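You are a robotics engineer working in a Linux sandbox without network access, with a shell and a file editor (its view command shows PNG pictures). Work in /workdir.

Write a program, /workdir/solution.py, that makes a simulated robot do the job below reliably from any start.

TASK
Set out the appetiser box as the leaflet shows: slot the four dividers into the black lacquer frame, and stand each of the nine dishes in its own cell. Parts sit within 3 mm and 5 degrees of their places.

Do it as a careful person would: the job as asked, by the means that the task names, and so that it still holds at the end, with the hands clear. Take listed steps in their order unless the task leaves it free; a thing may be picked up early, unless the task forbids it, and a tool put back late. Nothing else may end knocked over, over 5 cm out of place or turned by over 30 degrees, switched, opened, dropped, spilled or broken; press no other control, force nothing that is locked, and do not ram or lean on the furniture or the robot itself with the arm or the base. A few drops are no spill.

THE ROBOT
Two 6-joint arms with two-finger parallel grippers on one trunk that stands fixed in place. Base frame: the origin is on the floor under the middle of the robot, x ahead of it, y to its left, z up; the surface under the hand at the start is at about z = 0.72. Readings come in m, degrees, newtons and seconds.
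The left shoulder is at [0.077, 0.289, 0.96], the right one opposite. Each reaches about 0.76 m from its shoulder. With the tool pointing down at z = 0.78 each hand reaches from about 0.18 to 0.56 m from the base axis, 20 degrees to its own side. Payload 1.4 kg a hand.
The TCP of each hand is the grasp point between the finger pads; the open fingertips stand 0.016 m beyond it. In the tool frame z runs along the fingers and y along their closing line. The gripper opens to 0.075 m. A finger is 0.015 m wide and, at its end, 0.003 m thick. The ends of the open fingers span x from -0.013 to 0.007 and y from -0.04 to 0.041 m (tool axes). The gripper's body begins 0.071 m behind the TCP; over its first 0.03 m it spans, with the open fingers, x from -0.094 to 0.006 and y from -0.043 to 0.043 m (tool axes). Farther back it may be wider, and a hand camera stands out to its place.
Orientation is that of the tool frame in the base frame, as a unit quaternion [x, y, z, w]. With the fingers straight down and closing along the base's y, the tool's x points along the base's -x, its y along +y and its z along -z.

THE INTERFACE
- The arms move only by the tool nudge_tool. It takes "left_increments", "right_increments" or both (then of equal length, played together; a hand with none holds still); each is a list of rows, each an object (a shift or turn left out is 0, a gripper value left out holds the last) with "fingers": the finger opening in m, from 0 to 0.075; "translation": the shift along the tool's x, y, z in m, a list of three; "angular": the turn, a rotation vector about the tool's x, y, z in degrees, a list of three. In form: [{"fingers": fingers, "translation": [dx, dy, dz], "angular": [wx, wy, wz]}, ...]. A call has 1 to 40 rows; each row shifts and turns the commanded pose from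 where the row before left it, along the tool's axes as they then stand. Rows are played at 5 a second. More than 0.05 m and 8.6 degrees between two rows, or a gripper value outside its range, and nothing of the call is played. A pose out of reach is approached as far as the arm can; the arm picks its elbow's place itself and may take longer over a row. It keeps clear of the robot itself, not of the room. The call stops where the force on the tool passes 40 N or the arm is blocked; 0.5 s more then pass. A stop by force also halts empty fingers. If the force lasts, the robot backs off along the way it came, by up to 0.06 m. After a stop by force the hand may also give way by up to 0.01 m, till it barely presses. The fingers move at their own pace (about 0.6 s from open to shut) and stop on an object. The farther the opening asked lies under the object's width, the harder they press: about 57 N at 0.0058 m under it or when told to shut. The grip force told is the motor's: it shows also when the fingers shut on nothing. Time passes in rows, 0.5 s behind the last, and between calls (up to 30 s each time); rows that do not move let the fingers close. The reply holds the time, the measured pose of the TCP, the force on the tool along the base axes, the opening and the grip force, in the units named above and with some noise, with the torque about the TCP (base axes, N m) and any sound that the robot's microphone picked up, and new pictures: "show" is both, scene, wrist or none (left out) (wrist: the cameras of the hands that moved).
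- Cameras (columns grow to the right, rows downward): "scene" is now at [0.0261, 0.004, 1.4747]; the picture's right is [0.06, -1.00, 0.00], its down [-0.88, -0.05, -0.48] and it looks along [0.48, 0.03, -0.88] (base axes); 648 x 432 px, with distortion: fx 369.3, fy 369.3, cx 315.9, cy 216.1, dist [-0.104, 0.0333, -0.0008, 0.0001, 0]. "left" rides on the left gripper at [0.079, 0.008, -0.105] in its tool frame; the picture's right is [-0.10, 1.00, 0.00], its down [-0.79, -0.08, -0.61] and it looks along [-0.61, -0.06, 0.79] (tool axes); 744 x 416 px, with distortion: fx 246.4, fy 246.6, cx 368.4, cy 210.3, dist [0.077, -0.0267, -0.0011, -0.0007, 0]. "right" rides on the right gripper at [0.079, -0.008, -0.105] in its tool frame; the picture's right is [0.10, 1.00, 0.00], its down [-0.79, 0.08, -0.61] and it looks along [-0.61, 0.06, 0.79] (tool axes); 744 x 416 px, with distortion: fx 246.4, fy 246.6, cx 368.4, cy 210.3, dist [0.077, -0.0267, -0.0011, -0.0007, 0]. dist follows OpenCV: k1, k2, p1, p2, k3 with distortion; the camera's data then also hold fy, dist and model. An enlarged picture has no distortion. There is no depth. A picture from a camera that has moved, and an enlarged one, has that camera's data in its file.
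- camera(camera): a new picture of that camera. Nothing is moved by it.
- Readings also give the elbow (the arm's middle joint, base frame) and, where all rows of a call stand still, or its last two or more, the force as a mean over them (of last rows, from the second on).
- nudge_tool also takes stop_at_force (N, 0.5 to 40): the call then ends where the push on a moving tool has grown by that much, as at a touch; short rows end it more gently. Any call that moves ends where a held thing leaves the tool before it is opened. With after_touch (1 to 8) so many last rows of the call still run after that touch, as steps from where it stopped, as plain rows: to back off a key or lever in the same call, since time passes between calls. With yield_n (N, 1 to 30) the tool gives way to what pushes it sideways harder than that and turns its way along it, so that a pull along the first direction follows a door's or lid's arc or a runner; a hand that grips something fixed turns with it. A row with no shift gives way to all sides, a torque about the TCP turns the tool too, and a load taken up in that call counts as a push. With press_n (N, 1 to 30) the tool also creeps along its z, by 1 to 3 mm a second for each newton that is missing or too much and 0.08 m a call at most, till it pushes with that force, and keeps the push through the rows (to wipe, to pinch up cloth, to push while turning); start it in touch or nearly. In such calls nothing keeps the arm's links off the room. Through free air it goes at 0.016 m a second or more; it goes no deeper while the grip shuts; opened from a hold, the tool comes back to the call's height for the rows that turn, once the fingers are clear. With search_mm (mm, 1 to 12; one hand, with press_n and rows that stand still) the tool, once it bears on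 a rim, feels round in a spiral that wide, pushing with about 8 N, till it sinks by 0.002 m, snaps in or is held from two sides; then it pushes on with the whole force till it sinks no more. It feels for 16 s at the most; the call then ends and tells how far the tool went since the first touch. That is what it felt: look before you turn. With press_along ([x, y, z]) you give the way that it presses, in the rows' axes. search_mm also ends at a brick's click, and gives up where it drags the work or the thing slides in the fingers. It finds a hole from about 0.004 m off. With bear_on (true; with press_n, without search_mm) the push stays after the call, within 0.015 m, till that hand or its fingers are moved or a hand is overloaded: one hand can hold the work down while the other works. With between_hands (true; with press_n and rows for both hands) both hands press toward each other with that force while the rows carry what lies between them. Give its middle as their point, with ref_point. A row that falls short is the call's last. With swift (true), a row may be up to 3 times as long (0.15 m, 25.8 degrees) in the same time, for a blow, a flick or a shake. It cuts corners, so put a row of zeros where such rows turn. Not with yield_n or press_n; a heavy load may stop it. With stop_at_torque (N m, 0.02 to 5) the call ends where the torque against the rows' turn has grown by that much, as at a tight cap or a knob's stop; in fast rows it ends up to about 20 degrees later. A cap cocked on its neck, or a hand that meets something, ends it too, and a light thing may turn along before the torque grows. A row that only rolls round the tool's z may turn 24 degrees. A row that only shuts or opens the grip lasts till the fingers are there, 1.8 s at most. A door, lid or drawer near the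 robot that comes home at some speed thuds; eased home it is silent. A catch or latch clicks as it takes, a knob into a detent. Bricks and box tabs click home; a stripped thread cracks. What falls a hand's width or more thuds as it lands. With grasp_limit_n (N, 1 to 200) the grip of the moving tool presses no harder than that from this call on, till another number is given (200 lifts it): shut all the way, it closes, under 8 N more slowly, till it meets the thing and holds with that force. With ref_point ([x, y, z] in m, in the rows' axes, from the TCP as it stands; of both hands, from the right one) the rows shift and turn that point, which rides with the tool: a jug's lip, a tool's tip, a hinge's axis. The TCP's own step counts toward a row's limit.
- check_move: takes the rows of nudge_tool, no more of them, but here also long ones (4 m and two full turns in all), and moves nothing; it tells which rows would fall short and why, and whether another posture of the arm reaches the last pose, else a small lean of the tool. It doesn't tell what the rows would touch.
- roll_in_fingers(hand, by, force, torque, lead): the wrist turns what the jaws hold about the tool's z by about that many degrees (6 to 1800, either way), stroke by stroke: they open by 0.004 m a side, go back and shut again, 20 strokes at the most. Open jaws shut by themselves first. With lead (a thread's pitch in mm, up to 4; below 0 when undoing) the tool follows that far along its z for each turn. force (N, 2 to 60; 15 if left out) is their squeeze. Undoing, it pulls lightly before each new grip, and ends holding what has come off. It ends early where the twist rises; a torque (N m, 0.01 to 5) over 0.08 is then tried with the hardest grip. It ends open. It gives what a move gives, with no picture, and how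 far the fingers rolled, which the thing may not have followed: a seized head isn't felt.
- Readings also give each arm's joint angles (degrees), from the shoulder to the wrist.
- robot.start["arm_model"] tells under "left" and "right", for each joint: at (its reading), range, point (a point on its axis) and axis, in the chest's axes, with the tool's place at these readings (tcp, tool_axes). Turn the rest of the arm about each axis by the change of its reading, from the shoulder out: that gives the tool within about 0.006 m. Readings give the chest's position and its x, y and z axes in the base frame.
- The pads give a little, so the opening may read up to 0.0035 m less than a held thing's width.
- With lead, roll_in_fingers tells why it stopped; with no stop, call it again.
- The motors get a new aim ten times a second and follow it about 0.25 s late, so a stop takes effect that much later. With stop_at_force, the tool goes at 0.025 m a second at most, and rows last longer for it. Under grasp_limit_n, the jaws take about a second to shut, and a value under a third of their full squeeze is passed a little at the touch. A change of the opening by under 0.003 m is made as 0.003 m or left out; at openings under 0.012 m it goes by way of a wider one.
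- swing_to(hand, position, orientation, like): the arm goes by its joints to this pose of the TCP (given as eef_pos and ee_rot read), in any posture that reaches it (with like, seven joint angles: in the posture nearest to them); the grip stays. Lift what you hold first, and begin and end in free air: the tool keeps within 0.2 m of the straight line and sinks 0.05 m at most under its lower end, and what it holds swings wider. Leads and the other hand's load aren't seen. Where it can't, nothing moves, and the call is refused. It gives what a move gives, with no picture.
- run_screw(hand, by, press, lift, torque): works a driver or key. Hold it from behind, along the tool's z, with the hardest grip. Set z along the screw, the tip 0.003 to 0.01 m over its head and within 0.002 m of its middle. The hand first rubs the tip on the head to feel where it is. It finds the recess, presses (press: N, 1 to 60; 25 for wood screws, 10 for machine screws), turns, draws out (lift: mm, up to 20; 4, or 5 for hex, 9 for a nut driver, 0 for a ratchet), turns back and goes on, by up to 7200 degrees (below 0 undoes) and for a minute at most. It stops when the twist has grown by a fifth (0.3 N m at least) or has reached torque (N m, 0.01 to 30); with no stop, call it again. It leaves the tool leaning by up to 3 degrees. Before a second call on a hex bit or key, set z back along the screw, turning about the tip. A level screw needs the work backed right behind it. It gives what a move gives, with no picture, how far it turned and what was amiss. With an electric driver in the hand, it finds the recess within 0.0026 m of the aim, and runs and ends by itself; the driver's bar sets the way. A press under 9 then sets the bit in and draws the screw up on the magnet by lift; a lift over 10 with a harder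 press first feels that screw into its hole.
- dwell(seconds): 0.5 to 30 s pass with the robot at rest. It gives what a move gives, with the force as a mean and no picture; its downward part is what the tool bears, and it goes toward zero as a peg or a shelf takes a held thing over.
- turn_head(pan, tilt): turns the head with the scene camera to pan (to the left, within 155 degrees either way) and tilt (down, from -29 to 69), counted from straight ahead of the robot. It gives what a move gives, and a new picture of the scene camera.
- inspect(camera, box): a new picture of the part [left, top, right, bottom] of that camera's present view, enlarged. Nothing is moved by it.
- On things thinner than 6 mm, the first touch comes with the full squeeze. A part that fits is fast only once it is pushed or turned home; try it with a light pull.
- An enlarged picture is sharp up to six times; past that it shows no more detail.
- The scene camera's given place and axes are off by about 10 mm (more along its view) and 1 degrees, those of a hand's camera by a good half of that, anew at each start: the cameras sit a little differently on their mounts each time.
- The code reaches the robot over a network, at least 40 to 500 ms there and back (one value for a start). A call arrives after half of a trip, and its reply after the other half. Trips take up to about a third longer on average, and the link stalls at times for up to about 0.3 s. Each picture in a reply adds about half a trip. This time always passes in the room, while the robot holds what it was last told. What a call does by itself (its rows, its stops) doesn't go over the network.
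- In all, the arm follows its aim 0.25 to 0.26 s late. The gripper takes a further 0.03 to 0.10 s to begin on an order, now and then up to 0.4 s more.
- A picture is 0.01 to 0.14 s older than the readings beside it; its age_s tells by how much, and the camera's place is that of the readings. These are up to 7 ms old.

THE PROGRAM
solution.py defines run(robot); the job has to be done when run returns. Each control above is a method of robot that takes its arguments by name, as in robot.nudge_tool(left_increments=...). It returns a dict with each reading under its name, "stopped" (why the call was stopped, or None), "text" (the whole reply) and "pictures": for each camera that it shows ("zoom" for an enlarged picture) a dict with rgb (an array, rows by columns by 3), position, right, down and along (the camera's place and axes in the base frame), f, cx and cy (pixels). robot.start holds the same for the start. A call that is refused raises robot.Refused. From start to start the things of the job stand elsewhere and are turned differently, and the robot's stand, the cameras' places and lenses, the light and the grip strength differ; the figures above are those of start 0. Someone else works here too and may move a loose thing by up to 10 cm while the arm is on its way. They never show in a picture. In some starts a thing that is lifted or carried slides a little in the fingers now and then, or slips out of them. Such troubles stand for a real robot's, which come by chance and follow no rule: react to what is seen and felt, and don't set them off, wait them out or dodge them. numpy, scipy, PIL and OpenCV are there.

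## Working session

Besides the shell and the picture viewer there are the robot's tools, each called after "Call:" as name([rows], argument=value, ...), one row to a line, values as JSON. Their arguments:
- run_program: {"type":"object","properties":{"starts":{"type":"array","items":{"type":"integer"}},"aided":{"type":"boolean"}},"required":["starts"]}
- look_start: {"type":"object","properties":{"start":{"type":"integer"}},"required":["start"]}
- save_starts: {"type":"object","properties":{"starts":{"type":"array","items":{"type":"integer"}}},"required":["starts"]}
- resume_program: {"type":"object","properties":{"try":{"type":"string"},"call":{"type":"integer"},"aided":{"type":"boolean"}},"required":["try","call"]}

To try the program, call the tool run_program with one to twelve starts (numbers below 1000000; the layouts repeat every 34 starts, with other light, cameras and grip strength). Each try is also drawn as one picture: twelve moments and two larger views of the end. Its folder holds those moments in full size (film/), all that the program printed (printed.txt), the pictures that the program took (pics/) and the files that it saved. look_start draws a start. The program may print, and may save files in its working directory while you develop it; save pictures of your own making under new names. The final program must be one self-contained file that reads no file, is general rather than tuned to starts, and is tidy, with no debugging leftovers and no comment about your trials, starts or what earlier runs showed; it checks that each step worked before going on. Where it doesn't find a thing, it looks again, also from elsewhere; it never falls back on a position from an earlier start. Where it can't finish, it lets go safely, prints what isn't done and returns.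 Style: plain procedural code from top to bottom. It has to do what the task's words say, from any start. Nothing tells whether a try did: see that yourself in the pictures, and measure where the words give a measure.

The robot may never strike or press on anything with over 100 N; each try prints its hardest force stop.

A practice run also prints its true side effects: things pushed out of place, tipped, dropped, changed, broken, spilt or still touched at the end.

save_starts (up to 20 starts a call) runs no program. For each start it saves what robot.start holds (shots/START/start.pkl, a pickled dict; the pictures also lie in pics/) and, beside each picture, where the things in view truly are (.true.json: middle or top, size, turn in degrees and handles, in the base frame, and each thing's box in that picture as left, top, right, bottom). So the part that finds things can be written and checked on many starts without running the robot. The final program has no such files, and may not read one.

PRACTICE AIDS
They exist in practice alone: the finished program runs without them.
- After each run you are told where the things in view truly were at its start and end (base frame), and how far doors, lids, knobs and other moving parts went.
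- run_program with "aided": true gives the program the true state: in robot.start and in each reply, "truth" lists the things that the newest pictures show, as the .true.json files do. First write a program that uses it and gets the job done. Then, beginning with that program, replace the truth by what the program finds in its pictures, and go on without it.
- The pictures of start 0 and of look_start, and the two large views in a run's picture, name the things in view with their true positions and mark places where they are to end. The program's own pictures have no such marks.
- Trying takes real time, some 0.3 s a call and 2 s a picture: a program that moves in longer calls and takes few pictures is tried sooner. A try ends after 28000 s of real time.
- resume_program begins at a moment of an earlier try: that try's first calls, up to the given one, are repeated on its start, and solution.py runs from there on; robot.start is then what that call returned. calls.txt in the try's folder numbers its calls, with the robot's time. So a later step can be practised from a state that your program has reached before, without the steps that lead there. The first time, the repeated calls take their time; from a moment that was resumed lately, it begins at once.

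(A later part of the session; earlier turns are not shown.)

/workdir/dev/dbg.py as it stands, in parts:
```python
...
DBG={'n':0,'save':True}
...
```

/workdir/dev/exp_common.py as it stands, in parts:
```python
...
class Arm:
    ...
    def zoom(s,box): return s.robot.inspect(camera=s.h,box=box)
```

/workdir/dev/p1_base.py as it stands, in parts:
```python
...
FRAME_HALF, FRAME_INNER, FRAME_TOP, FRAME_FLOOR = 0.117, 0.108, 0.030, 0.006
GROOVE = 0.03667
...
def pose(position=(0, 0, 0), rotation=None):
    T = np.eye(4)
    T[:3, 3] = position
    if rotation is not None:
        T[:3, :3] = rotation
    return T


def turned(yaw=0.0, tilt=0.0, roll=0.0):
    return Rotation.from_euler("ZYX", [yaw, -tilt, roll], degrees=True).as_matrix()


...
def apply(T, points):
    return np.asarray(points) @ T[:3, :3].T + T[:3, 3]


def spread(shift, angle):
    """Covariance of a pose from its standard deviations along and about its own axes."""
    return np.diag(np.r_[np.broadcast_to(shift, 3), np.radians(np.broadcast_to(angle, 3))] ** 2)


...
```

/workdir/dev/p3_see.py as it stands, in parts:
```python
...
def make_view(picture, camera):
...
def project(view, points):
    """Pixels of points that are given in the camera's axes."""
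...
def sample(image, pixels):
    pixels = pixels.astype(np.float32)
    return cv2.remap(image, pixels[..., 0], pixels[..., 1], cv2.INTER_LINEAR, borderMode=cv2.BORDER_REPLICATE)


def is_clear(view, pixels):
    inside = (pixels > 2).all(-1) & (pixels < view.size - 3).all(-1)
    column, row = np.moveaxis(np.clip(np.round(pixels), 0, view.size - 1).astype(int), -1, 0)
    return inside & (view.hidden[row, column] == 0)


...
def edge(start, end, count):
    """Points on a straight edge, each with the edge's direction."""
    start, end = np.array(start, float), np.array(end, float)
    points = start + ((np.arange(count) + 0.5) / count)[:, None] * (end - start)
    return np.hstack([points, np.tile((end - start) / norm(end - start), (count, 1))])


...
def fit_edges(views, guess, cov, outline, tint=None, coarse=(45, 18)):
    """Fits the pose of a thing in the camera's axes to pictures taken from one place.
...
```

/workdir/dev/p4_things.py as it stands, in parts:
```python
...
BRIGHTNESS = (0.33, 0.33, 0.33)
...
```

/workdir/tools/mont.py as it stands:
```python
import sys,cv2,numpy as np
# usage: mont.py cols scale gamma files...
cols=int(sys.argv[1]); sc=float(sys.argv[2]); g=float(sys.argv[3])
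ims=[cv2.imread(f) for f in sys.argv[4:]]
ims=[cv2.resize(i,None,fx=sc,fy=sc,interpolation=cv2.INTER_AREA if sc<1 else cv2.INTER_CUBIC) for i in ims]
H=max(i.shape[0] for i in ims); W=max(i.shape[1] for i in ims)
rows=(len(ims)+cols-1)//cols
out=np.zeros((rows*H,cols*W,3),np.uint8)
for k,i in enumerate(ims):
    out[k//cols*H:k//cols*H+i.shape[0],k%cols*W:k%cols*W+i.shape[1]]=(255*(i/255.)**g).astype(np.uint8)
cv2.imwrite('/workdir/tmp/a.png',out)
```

Call:
run_program(starts=[3,31], aided=true)

```text
start 3: the program ran to its end; ended at 34 s after 24 calls; force stops 0; side effects: hb low1 is still touched; picture: runs/012_start3/film.png
truly, at the start (base frame, m): lacquer frame middle [0.356, 0.024, 0.735], turned -15.0 degrees; red divider middle [0.39, 0.348, 0.735], turned 0.0 degrees; pale divider middle [0.39, 0.296, 0.735], turned 0.0 degrees; red divider middle [0.39, 0.244, 0.735], turned 0.0 degrees; pale divider middle [0.39, 0.192, 0.735], turned 0.0 degrees; edamame dish middle [0.575, -0.077, 0.742], turned -57.0 degrees; tofu dish middle [0.676, -0.253, 0.742], turned 12.0 degrees; pumpkin dish middle [0.53, -0.478, 0.742], turned 60.0 degrees; black bean dish middle [0.39, -0.291, 0.742], turned 86.0 degrees; radish dish middle [0.281, -0.164, 0.742], turned -99.0 degrees; roe dish middle [0.471, -0.197, 0.742], turned -113.0 degrees; omelette dish middle [0.4, -0.428, 0.742], turned 102.0 degrees; cucumber dish middle [0.572, -0.301, 0.742], turned 122.0 degrees; plum dish middle [0.285, -0.364, 0.742], turned -103.0 degrees
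truly, at the end (base frame, m): lacquer frame middle [0.356, 0.024, 0.735], turned -15.0 degrees; red divider middle [0.39, 0.348, 0.735], turned 0.0 degrees; pale divider middle [0.39, 0.296, 0.735], turned 0.0 degrees; red divider middle [0.439, -0.077, 0.86], turned -86.0 degrees; pale divider middle [0.39, 0.192, 0.735], turned 0.0 degrees; edamame dish middle [0.575, -0.077, 0.742], turned -57.0 degrees; tofu dish middle [0.676, -0.253, 0.742], turned 12.0 degrees; pumpkin dish middle [0.53, -0.478, 0.742], turned 60.0 degrees; black bean dish middle [0.39, -0.291, 0.742], turned 86.0 degrees; radish dish middle [0.281, -0.164, 0.742], turned -99.0 degrees; roe dish middle [0.471, -0.197, 0.742], turned -113.0 degrees; omelette dish middle [0.4, -0.428, 0.742], turned 102.0 degrees; cucumber dish middle [0.572, -0.301, 0.742], turned 122.0 degrees; plum dish middle [0.285, -0.364, 0.742], turned -103.0 degrees; appetiser leaflet middle [0.799, 0.054, 0.853], turned -87.0 degrees; lantern leaflet middle [0.33, -0.811, 0.873], turned 0.0 degrees
left fingers True
right fingers True
True t=8.0 p=[0.3258 0.0758 0.8348] ang=[-59.7   0.3  -0.2] lag=[-0.2 -0.2 -0.2] [ 0.3  0.3 -0.2] F=[-3.1, 1.8, -0.6] w=0.075 g=0.1 
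[1] frame found=208 share=0.93 surprise=0.9
True t=11.2 p=[0.3706 0.0834 0.8332] ang=[-104.7    7.5    7.8] lag=[-0.9  1.5 -1.8] [ 0.3 -0.5 -0.2] F=[0.5, -0.2, -0.3] w=0.075 g=0.1 
[2] frame found=169 share=0.79 surprise=4.1
True t=15.4 p=[0.297  0.0406 0.8343] ang=[-15.4   7.8  -7.9] lag=[-1.   1.2 -0.7] [-0.4 -0.2  0.1] F=[2.0, -2.6, -1.0] w=0.075 g=0.0 
[3] frame found=153 share=0.71 surprise=4.6
 t=18.4 p=[0.3299 0.2433 0.7877] ang=[ 0.   8.  -0.2] lag=[-0.1 -0.7  0.7] [ 0.   0.  -0.2] F=[0.0, 0.0, 0.6] w=0.035 g=0.1 
 t=20.1 p=[0.3295 0.2434 0.7525] ang=[ 0.   7.9 -0.2] lag=[-0.5 -0.6  0.5] [ 0.  -0.1 -0.2] F=[0.0, -0.9, 1.9] w=0.035 g=0.2 
shut t=21.9 p=[0.3292 0.2453 0.7525] ang=[-0.   7.9  0.2] lag=[-0.8  1.4  0.5] [-0.  -0.1  0.2] F=[0.1, 0.7, 0.7] w=0.004 g=54.2 
up t=24.0 p=[0.3297 0.2452 0.8007] ang=[-0.   7.9  0.2] lag=[-0.2  1.2 -1.3] [-0.  -0.1  0.2] F=[0.8, 1.4, -1.4] w=0.004 g=53.7 
over t=28.1 p=[0.3339 0.0854 0.7921] ang=[-104.5   13.9   -0.1] lag=[0.  0.2 1.2] [ 0.1 -0.1 -0.1] F=[0.5, 0.1, 0.2] w=0.004 g=53.8 
[4] frame found=182 share=0.79 surprise=3.1
in t=30.2 p=[0.3353 0.0871 0.779 ] ang=[-104.7   13.2    0.6] lag=[1.7 2.1 1.1] [-0.3 -0.9  0.6] F=[0.6, 0.5, 3.0] w=0.004 g=53.8 
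[5] frame found=166 share=0.75 surprise=1.0
None ['time_s: 34.1', 'left hand out of reach, approached as far as the arm can: row 6 (row 6: joint 4 at its end (1 is at the shoulder); short by 0.028 m and 4.0 degrees)', "left joints allow a turn about the tool's z of: [70.0, 0.0]", 'chest position: [-0.0001, 0.0, 0.96]', 'chest axes: [[1.0, 0.0, 0.0], [0.0, 1.0, 0.0], [0.0, 0.0, 1.0]]', 'head pan, tilt: [0.0, 58.0]'] dict_keys(['stopped', 'text', 'time_s', 'left_eef_pos', 'left_ee_rot', 'left_ft_force', 'left_ft_torque', 'left_width', 'left_finger_force', 'left_joint angles', 'left_elbow', 'left hand out of reach, approached as far as the arm can', 'right_eef_pos', 'right_ee_rot', 'right_ft_force', 'right_ft_torque', 'right_width', 'right_finger_force', 'right_joint angles', 'right_elbow', "left joints allow a turn about the tool's z of", 'chest position', 'chest axes', 'head pan, tilt', 'truth', 'pictures'])

start 31: the program ran to its end; ended at 32 s after 24 calls; force stops 0; side effects: hb low1 is still touched; picture: runs/012_start31/film.png
truly, at the start (base frame, m): lacquer frame middle [0.431, 0.113, 0.735], turned -84.0 degrees; red divider middle [0.39, 0.448, 0.735], turned 0.0 degrees; pale divider middle [0.39, 0.396, 0.735], turned 0.0 degrees; red divider middle [0.39, 0.344, 0.735], turned 0.0 degrees; pale divider middle [0.39, 0.292, 0.735], turned 0.0 degrees; edamame dish middle [0.232, -0.356, 0.742], turned -41.0 degrees; tofu dish middle [0.47, -0.347, 0.742], turned -117.0 degrees; pumpkin dish middle [0.358, -0.241, 0.742], turned 111.0 degrees; black bean dish middle [0.427, -0.081, 0.742], turned -111.0 degrees; radish dish middle [0.337, -0.138, 0.742], turned 16.0 degrees; roe dish middle [0.547, -0.087, 0.742], turned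 22.0 degrees; omelette dish middle [0.456, -0.246, 0.742], turned 33.0 degrees; cucumber dish middle [0.557, -0.195, 0.742], turned 179.0 degrees; plum dish middle [0.238, -0.036, 0.742], turned -44.0 degrees; appetiser leaflet middle [0.731, 0.058, 0.853], turned -87.0 degrees
truly, at the end (base frame, m): lacquer frame middle [0.431, 0.113, 0.735], turned -84.0 degrees; red divider middle [0.39, 0.448, 0.735], turned 0.0 degrees; pale divider middle [0.39, 0.396, 0.735], turned 0.0 degrees; red divider middle [0.482, -0.042, 0.86], turned -76.0 degrees; pale divider middle [0.39, 0.292, 0.735], turned 0.0 degrees; edamame dish middle [0.232, -0.356, 0.742], turned -41.0 degrees; tofu dish middle [0.47, -0.347, 0.742], turned -117.0 degrees; pumpkin dish middle [0.358, -0.241, 0.742], turned 111.0 degrees; black bean dish middle [0.427, -0.081, 0.742], turned -111.0 degrees; radish dish middle [0.337, -0.138, 0.742], turned 16.0 degrees; roe dish middle [0.547, -0.087, 0.742], turned 22.0 degrees; omelette dish middle [0.456, -0.246, 0.742], turned 33.0 degrees; cucumber dish middle [0.557, -0.195, 0.742], turned 179.0 degrees; plum dish middle [0.238, -0.036, 0.742], turned -44.0 degrees; appetiser leaflet middle [0.731, 0.058, 0.853], turned -87.0 degrees; lantern leaflet middle [0.33, -0.711, 0.873], turned 0.0 degrees
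left fingers True
right fingers True
True t=7.6 p=[0.3829 0.1527 0.8362] ang=[-38.9   0.1  -0.1] lag=[-1.5  1.9  1.2] [ 0.1  0.1 -0.1] F=[-2.8, 0.7, -0.4] w=0.0751 g=0.1 
[1] frame found=159 share=0.84 surprise=0.8
True t=10.5 p=[0.424  0.1739 0.8333] ang=[-83.8   7.7   7.7] lag=[-0.7  1.2 -1.8] [ 0.2 -0.3 -0.3] F=[2.6, -1.8, -1.1] w=0.0751 g=0.0 
[2] frame found=200 share=0.95 surprise=4.1
True t=14.7 p=[0.3696 0.1072 0.8348] ang=[ 5.6  7.8 -7.7] lag=[-1.7  0.5 -0.3] [-0.4 -0.2  0.3] F=[1.0, 0.0, -0.6] w=0.0751 g=0.1 
[3] frame found=174 share=0.93 surprise=3.3
 t=17.9 p=[0.3281 0.3436 0.7871] ang=[ 0.   8.2 -0.2] lag=[-1.9 -0.4  0. ] [ 0.   0.2 -0.2] F=[-1.1, 0.4, 1.7] w=0.0349 g=0.1 
 t=19.6 p=[0.3277 0.3429 0.752 ] ang=[ 0.   8.1 -0.2] lag=[-2.4 -1.   0. ] [ 0.   0.1 -0.2] F=[-2.0, 0.1, 0.7] w=0.0349 g=0.1 
shut t=20.9 p=[0.3277 0.3469 0.7522] ang=[-0.1  7.9  1. ] lag=[-2.3  3.   0.2] [-0.1 -0.1  1. ] F=[-0.6, 1.7, 2.3] w=0.004 g=58.9 
up t=22.8 p=[0.3276 0.3452 0.8014] ang=[0.1 7.7 0.2] lag=[-2.4  1.3 -0.7] [ 0.1 -0.3  0.2] F=[0.6, 0.2, -2.5] w=0.004 g=58.5 
over t=26.2 p=[0.3866 0.1635 0.792 ] ang=[-83.4  14.   -0. ] lag=[-2.1  0.9  0.9] [ 0.4  0.  -0.1] F=[-0.1, -0.4, 1.6] w=0.004 g=58.8 
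[4] frame found=170 share=0.93 surprise=1.2
in t=27.9 p=[0.3874 0.1632 0.7808] ang=[-83.6  13.4   0.1] lag=[-1.3  0.6  2.6] [ 0.3 -0.6  0. ] F=[-0.1, 0.5, 7.5] w=0.004 g=59.2 
[5] frame found=169 share=0.92 surprise=0.9
None ['time_s: 31.6', 'left hand out of reach, approached as far as the arm can: row 6 (row 6: joint 4 at its end (1 is at the shoulder); short by 0.007 m and 1.0 degrees)', "left joints allow a turn about the tool's z of: [0.0, 0.0]", 'chest position: [0.0, -0.0002, 0.96]', 'chest axes: [[1.0, 0.0, 0.0], [0.0, 1.0, 0.0001], [0.0, -0.0001, 1.0]]', 'head pan, tilt: [0.0, 58.0]'] dict_keys(['stopped', 'text', 'time_s', 'left_eef_pos', 'left_ee_rot', 'left_ft_force', 'left_ft_torque', 'left_width', 'left_finger_force', 'left_joint angles', 'left_elbow', 'left hand out of reach, approached as far as the arm can', 'right_eef_pos', 'right_ee_rot', 'right_ft_force', 'right_ft_torque', 'right_width', 'right_finger_force', 'right_joint angles', 'right_elbow', "left joints allow a turn about the tool's z of", 'chest position', 'chest axes', 'head pan, tilt', 'truth', 'pictures'])
```

```bash
cd /workdir && ls runs/012_start3/pics | grep png | tr '\n' ' '; python3 tools/mont.py 2 1 0.7 runs/012_start3/pics/{011,013,018}_left.png runs/012_start3/pics/019_zoom.png runs/012_start3/pics/022_zoom.png runs/012_start31/pics/022_zoom.png
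```

```text
000_left.png 000_right.png 000_scene.png 003_scene.png 005_left.png 008_left.png 010_left.png 013_left.png 015_left.png 017_left.png 021_left.png 022_zoom.png 025_left.png 026_zoom.png [ WARN:0@0.007] global loadsave.cpp:275 findDecoder imread_('runs/012_start3/pics/011_left.png'): can't open/read file: check file path/integrity
[ WARN:0@0.017] global loadsave.cpp:275 findDecoder imread_('runs/012_start3/pics/018_left.png'): can't open/read file: check file path/integrity
[ WARN:0@0.017] global loadsave.cpp:275 findDecoder imread_('runs/012_start3/pics/019_zoom.png'): can't open/read file: check file path/integrity
Traceback (most recent call last):
  File "/workdir/tools/mont.py", line 5, in <module>
    ims=[cv2.resize(i,None,fx=sc,fy=sc,interpolation=cv2.INTER_AREA if sc<1 else cv2.INTER_CUBIC) for i in ims]
         ~~~~~~~~~~^^^^^^^^^^^^^^^^^^^^^^^^^^^^^^^^^^^^^^^^^^^^^^^^^^^^^^^^^^^^^^^^^^^^^^^^^^^^^^
cv2.error: OpenCV(4.12.0) /io/opencv/modules/imgproc/src/resize.cpp:4208: error: (-215:Assertion failed) !ssize.empty() in function 'resize'
```

```bash
cd /workdir && python3 tools/mont.py 2 0.9 0.7 runs/012_start3/pics/{013,021}_left.png runs/012_start3/pics/022_zoom.png runs/012_start3/pics/026_zoom.png runs/012_start31/pics/022_zoom.png runs/012_start31/pics/026_zoom.png; python3 -c "
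import cv2;print(cv2.imread('runs/012_start3/pics/022_zoom.png').shape)"; cat runs/012_start3/pics/022_zoom.json
```

```text
(417, 744, 3)
{"position": [0.38, 0.1676, 0.8807], "right": [0.9162, -0.3983, 0.0459], "down": [-0.2897, -0.5784, 0.7626], "along": [-0.2772, -0.7119, -0.6453], "f": 756.5, "cx": 413.6, "cy": 624.2, "age_s": 0.022}[ WARN:0@0.054] global loadsave.cpp:275 findDecoder imread_('runs/012_start31/pics/026_zoom.png'): can't open/read file: check file path/integrity
Traceback (most recent call last):
  File "/workdir/tools/mont.py", line 5, in <module>
    ims=[cv2.resize(i,None,fx=sc,fy=sc,interpolation=cv2.INTER_AREA if sc<1 else cv2.INTER_CUBIC) for i in ims]
         ~~~~~~~~~~^^^^^^^^^^^^^^^^^^^^^^^^^^^^^^^^^^^^^^^^^^^^^^^^^^^^^^^^^^^^^^^^^^^^^^^^^^^^^^
cv2.error: OpenCV(4.12.0) /io/opencv/modules/imgproc/src/resize.cpp:4208: error: (-215:Assertion failed) !ssize.empty() in function 'resize'
```

View /workdir/tmp/a.png

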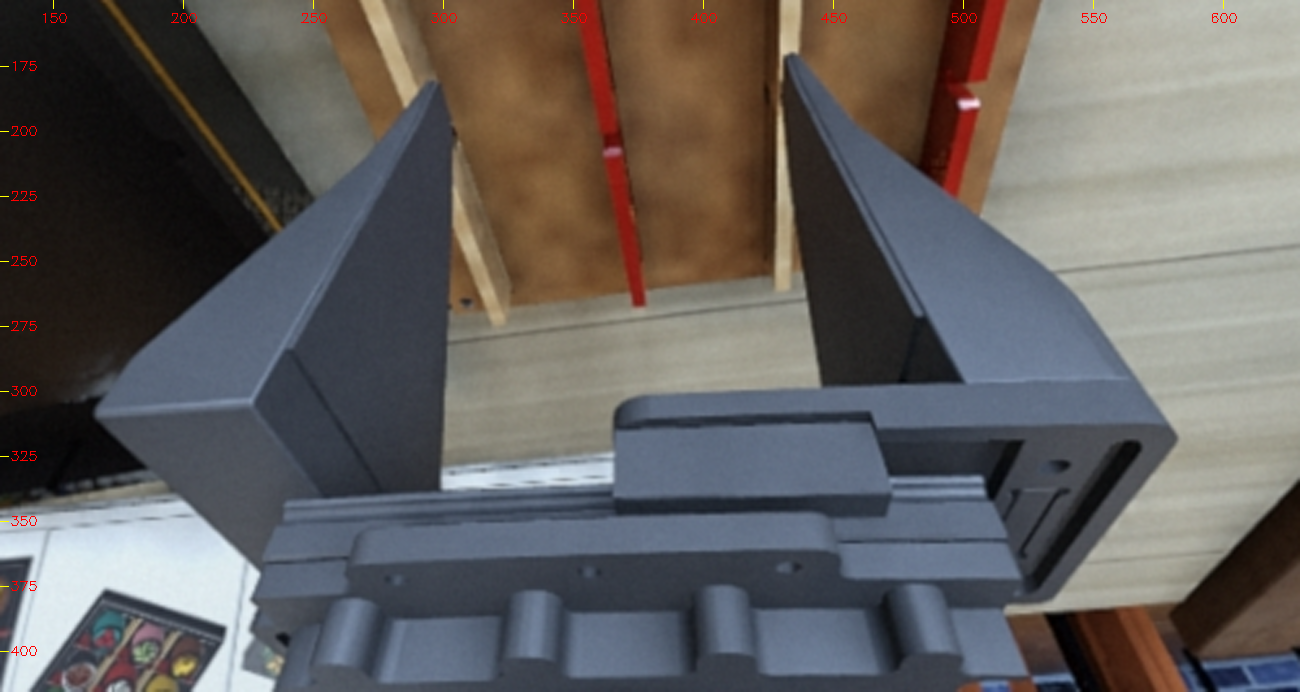

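```bash
cd /workdir && sed -i 's|^ims=\[cv2.imread(f) for f in sys.argv\[4:\]\]|import os\nif os.path.exists("/workdir/tmp/a.png"): os.remove("/workdir/tmp/a.png")\nims=[cv2.imread(f) for f in sys.argv[4:] if os.path.exists(f) or print("missing",f)]|' tools/mont.py; Z=$(ls runs/012_start31/pics/*zoom.png); python3 tools/mont.py 2 0.9 0.7 runs/012_start3/pics/{013,021}_left.png runs/012_start3/pics/022_zoom.png runs/012_start3/pics/026_zoom.png $Z
```

```text
(no output)
```

View /workdir/tmp/a.png

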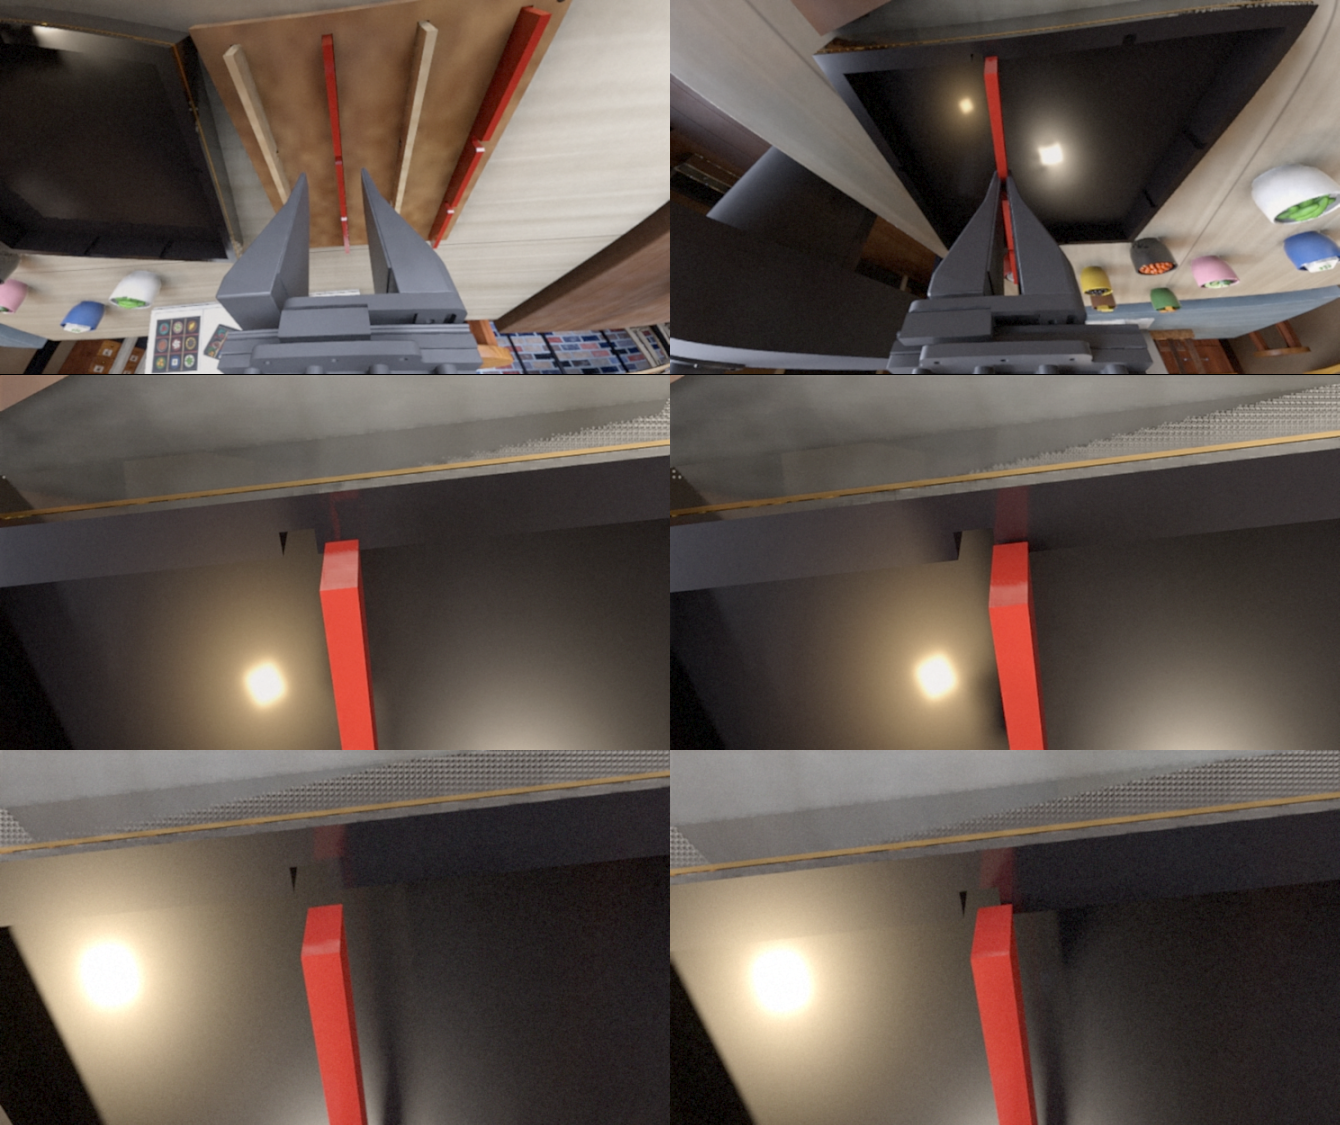

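```bash
cd /workdir && cat > tools/o2.py <<'EOF'
import json,glob,sys
for f in sorted(glob.glob('/workdir/dev/p[0-9]_*.py'))+['/workdir/dev/dbg.py']: exec(open(f).read())
DBG['save']=False
def load(path,cam=None):
    j=json.load(open(path+'.json')); j['rgb']=cv2.imread(path+'.png')[...,::-1].copy()
    return make_view(j,cam or path.split('_')[-1])
def overlay(v,T,E,name='/workdir/tmp/a.png',sc=1):
    im=(255*(v.rgb/255.)**0.7).astype(np.uint8)[...,::-1].copy(); im=cv2.resize(im,None,fx=sc,fy=sc,interpolation=cv2.INTER_CUBIC)
    X=apply(T,E[:,:3]); uv=project(v,X[X[:,2]>0.02]); ok=is_clear(v,uv)
    for u,o in zip((uv+0.5)*sc-0.5,ok):
        if (np.abs(u)<3000).all(): cv2.circle(im,tuple(np.round(u*16).astype(int).tolist()),12,(0,255,0) if o else (255,0,255),-1,cv2.LINE_AA,4)
    if name: cv2.imwrite(name,im)
    return im
EOF
cat > tmp/g.py <<'EOF'
exec(open('/workdir/tools/o2.py').read())
def top(eye):
    return np.vstack([edge(apply(pose(rotation=turned(90*q)),[FRAME_HALF,-0.114,FRAME_TOP]),apply(pose(rotation=turned(90*q)),[FRAME_HALF,0.114,FRAME_TOP]),70) for q in range(4)])
ims=[]
for run,w,z,F in (('012_start3','021_left','022_zoom',pose([.356,.024,.72],turned(-15))),('012_start31',None,None,pose([.431,.113,.72],turned(6)))):
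    zs=sorted(glob.glob(f'/workdir/runs/{run}/pics/*zoom.png'))[0][:-4]; n=int(zs.split('/')[-1][:3])
    ws=[f for f in sorted(glob.glob(f'/workdir/runs/{run}/pics/*left.png')) if int(f.split('/')[-1][:3])<n][-1][:-4]
    v=load(ws); zz=load(zs,'left'); v.hidden[190:,250:520]=1
    fit=fit_edges([v],inv(v.pose)@F,spread(0.01,3),top,BRIGHTNESS); fit=fit_edges([v,zz],fit.pose,spread(0.01,3),top,BRIGHTNESS,coarse=()); print(fit.found,fit.share,inv(fit.pose)[:3,3])
    xs=np.arange(-0.08,0.03,0.0001); hs=np.arange(0.034,-0.002,-0.0001); X,H=np.meshgrid(xs,hs)
    im=sample(zz.rgb,project(zz,apply(fit.pose,np.stack([X,np.full_like(X,0.117),H],-1))))
    prof=im[:,200:800].astype(float).mean(1); 
    for h,p in zip(hs[::4][5:40],prof[::4][5:40]): print(round(h*1000,1),p.round().astype(int).tolist(),end='; ')
    print()
    xs=np.arange(-0.06,-0.01,0.00005); ys=np.arange(0.125,0.1,-0.00005); X,Y=np.meshgrid(xs,ys)
    im2=sample(zz.rgb,project(zz,apply(fit.pose,np.stack([X,Y,np.full_like(X,0.03)],-1)))); im2=(255*(im2/255.)**0.5).astype(np.uint8).copy()
    for x in (-GROOVE-0.00295,-GROOVE+0.00295): im2[::8,int((x+0.06)/0.00005)]=(0,255,0)
    for y in (0.108,0.112,0.117): im2[int((0.125-y)/0.00005),::8]=(0,255,0)
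    ims.append(im2[...,::-1])
cv2.imwrite('/workdir/tmp/a.png',np.vstack(ims))
EOF
python3 tmp/g.py
```

```text
160 0.8247422680412371 [-0.0205  0.1564  0.1541]
32.0 [31, 25, 25]; 31.6 [31, 25, 25]; 31.2 [32, 25, 25]; 30.8 [31, 24, 24]; 30.4 [34, 27, 26]; 30.0 [56, 50, 46]; 29.6 [79, 73, 68]; 29.2 [83, 78, 71]; 28.8 [82, 76, 70]; 28.4 [82, 77, 70]; 28.0 [83, 77, 70]; 27.6 [83, 77, 70]; 27.2 [82, 77, 70]; 26.8 [83, 77, 70]; 26.4 [84, 76, 68]; 26.0 [70, 59, 47]; 25.6 [65, 47, 26]; 25.2 [99, 73, 41]; 24.8 [125, 94, 54]; 24.4 [128, 95, 52]; 24.0 [127, 94, 52]; 23.6 [123, 94, 58]; 23.2 [106, 85, 59]; 22.8 [87, 73, 58]; 22.4 [79, 71, 61]; 22.0 [77, 71, 65]; 21.6 [76, 71, 65]; 21.2 [76, 71, 64]; 20.8 [75, 70, 64]; 20.4 [74, 70, 64]; 20.0 [74, 69, 63]; 19.6 [74, 69, 63]; 19.2 [73, 69, 63]; 18.8 [73, 68, 62]; 18.4 [73, 68, 62]; 
141 0.8245614035087719 [-0.0209  0.1554  0.1572]
32.0 [43, 35, 31]; 31.6 [43, 35, 31]; 31.2 [43, 35, 30]; 30.8 [42, 34, 30]; 30.4 [45, 37, 33]; 30.0 [55, 48, 44]; 29.6 [66, 60, 57]; 29.2 [70, 64, 61]; 28.8 [70, 64, 61]; 28.4 [70, 64, 61]; 28.0 [70, 64, 61]; 27.6 [70, 64, 62]; 27.2 [70, 65, 62]; 26.8 [71, 65, 62]; 26.4 [72, 65, 61]; 26.0 [70, 60, 52]; 25.6 [65, 50, 35]; 25.2 [80, 58, 34]; 24.8 [107, 80, 47]; 24.4 [121, 90, 53]; 24.0 [122, 91, 52]; 23.6 [120, 90, 54]; 23.2 [113, 87, 57]; 22.8 [98, 78, 58]; 22.4 [82, 69, 57]; 22.0 [75, 66, 60]; 21.6 [73, 66, 62]; 21.2 [72, 66, 63]; 20.8 [72, 67, 64]; 20.4 [73, 67, 64]; 20.0 [73, 67, 64]; 19.6 [73, 68, 64]; 19.2 [74, 68, 65]; 18.8 [74, 68, 65]; 18.4 [75, 69, 66]; 
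```

View /workdir/tmp/a.png

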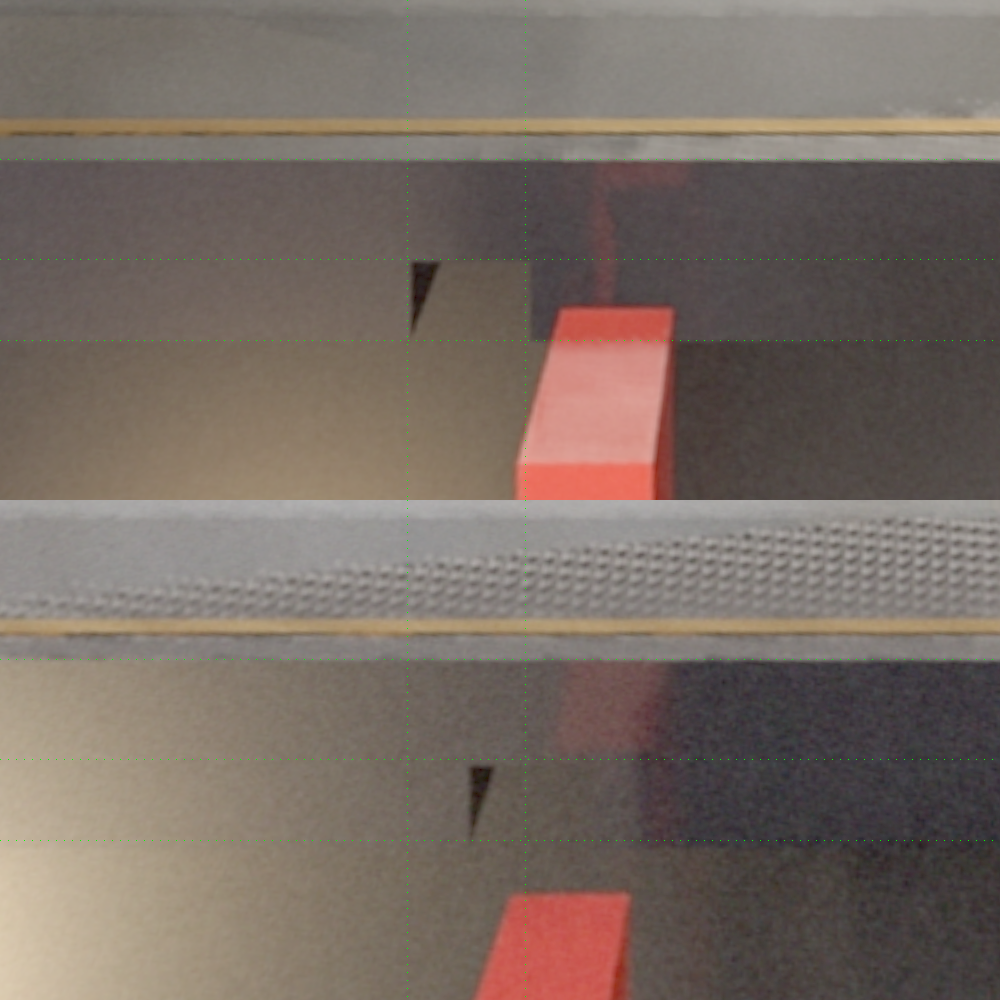

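```bash
cd /workdir && cat > tmp/g.py <<'EOF'
exec(open('/workdir/tools/o2.py').read())
def top(eye):
    return np.vstack([edge(apply(pose(rotation=turned(90*q)),[FRAME_HALF,-0.114,FRAME_TOP]),apply(pose(rotation=turned(90*q)),[FRAME_HALF,0.114,FRAME_TOP]),70) for q in range(4)])
for run,w,z,F in (('012_start31',None,None,pose([.431,.113,.72],turned(6))),):
    zs=sorted(glob.glob(f'/workdir/runs/{run}/pics/*zoom.png'))[0][:-4]; n=int(zs.split('/')[-1][:3])
    ws=[f for f in sorted(glob.glob(f'/workdir/runs/{run}/pics/*left.png')) if int(f.split('/')[-1][:3])<n][-1][:-4]
    v=load(ws); zz=load(zs,'left'); v.hidden[190:,250:520]=1
    fit=fit_edges([v],inv(v.pose)@F,spread(0.01,3),top,BRIGHTNESS); fit=fit_edges([v,zz],fit.pose,spread(0.01,3),top,BRIGHTNESS,coarse=())
    im=overlay(v,fit.pose,top(0),None,2); cv2.imwrite('/workdir/tmp/a.png',im[:600])
EOF
python3 tmp/g.py
```

```text
(no output)
```

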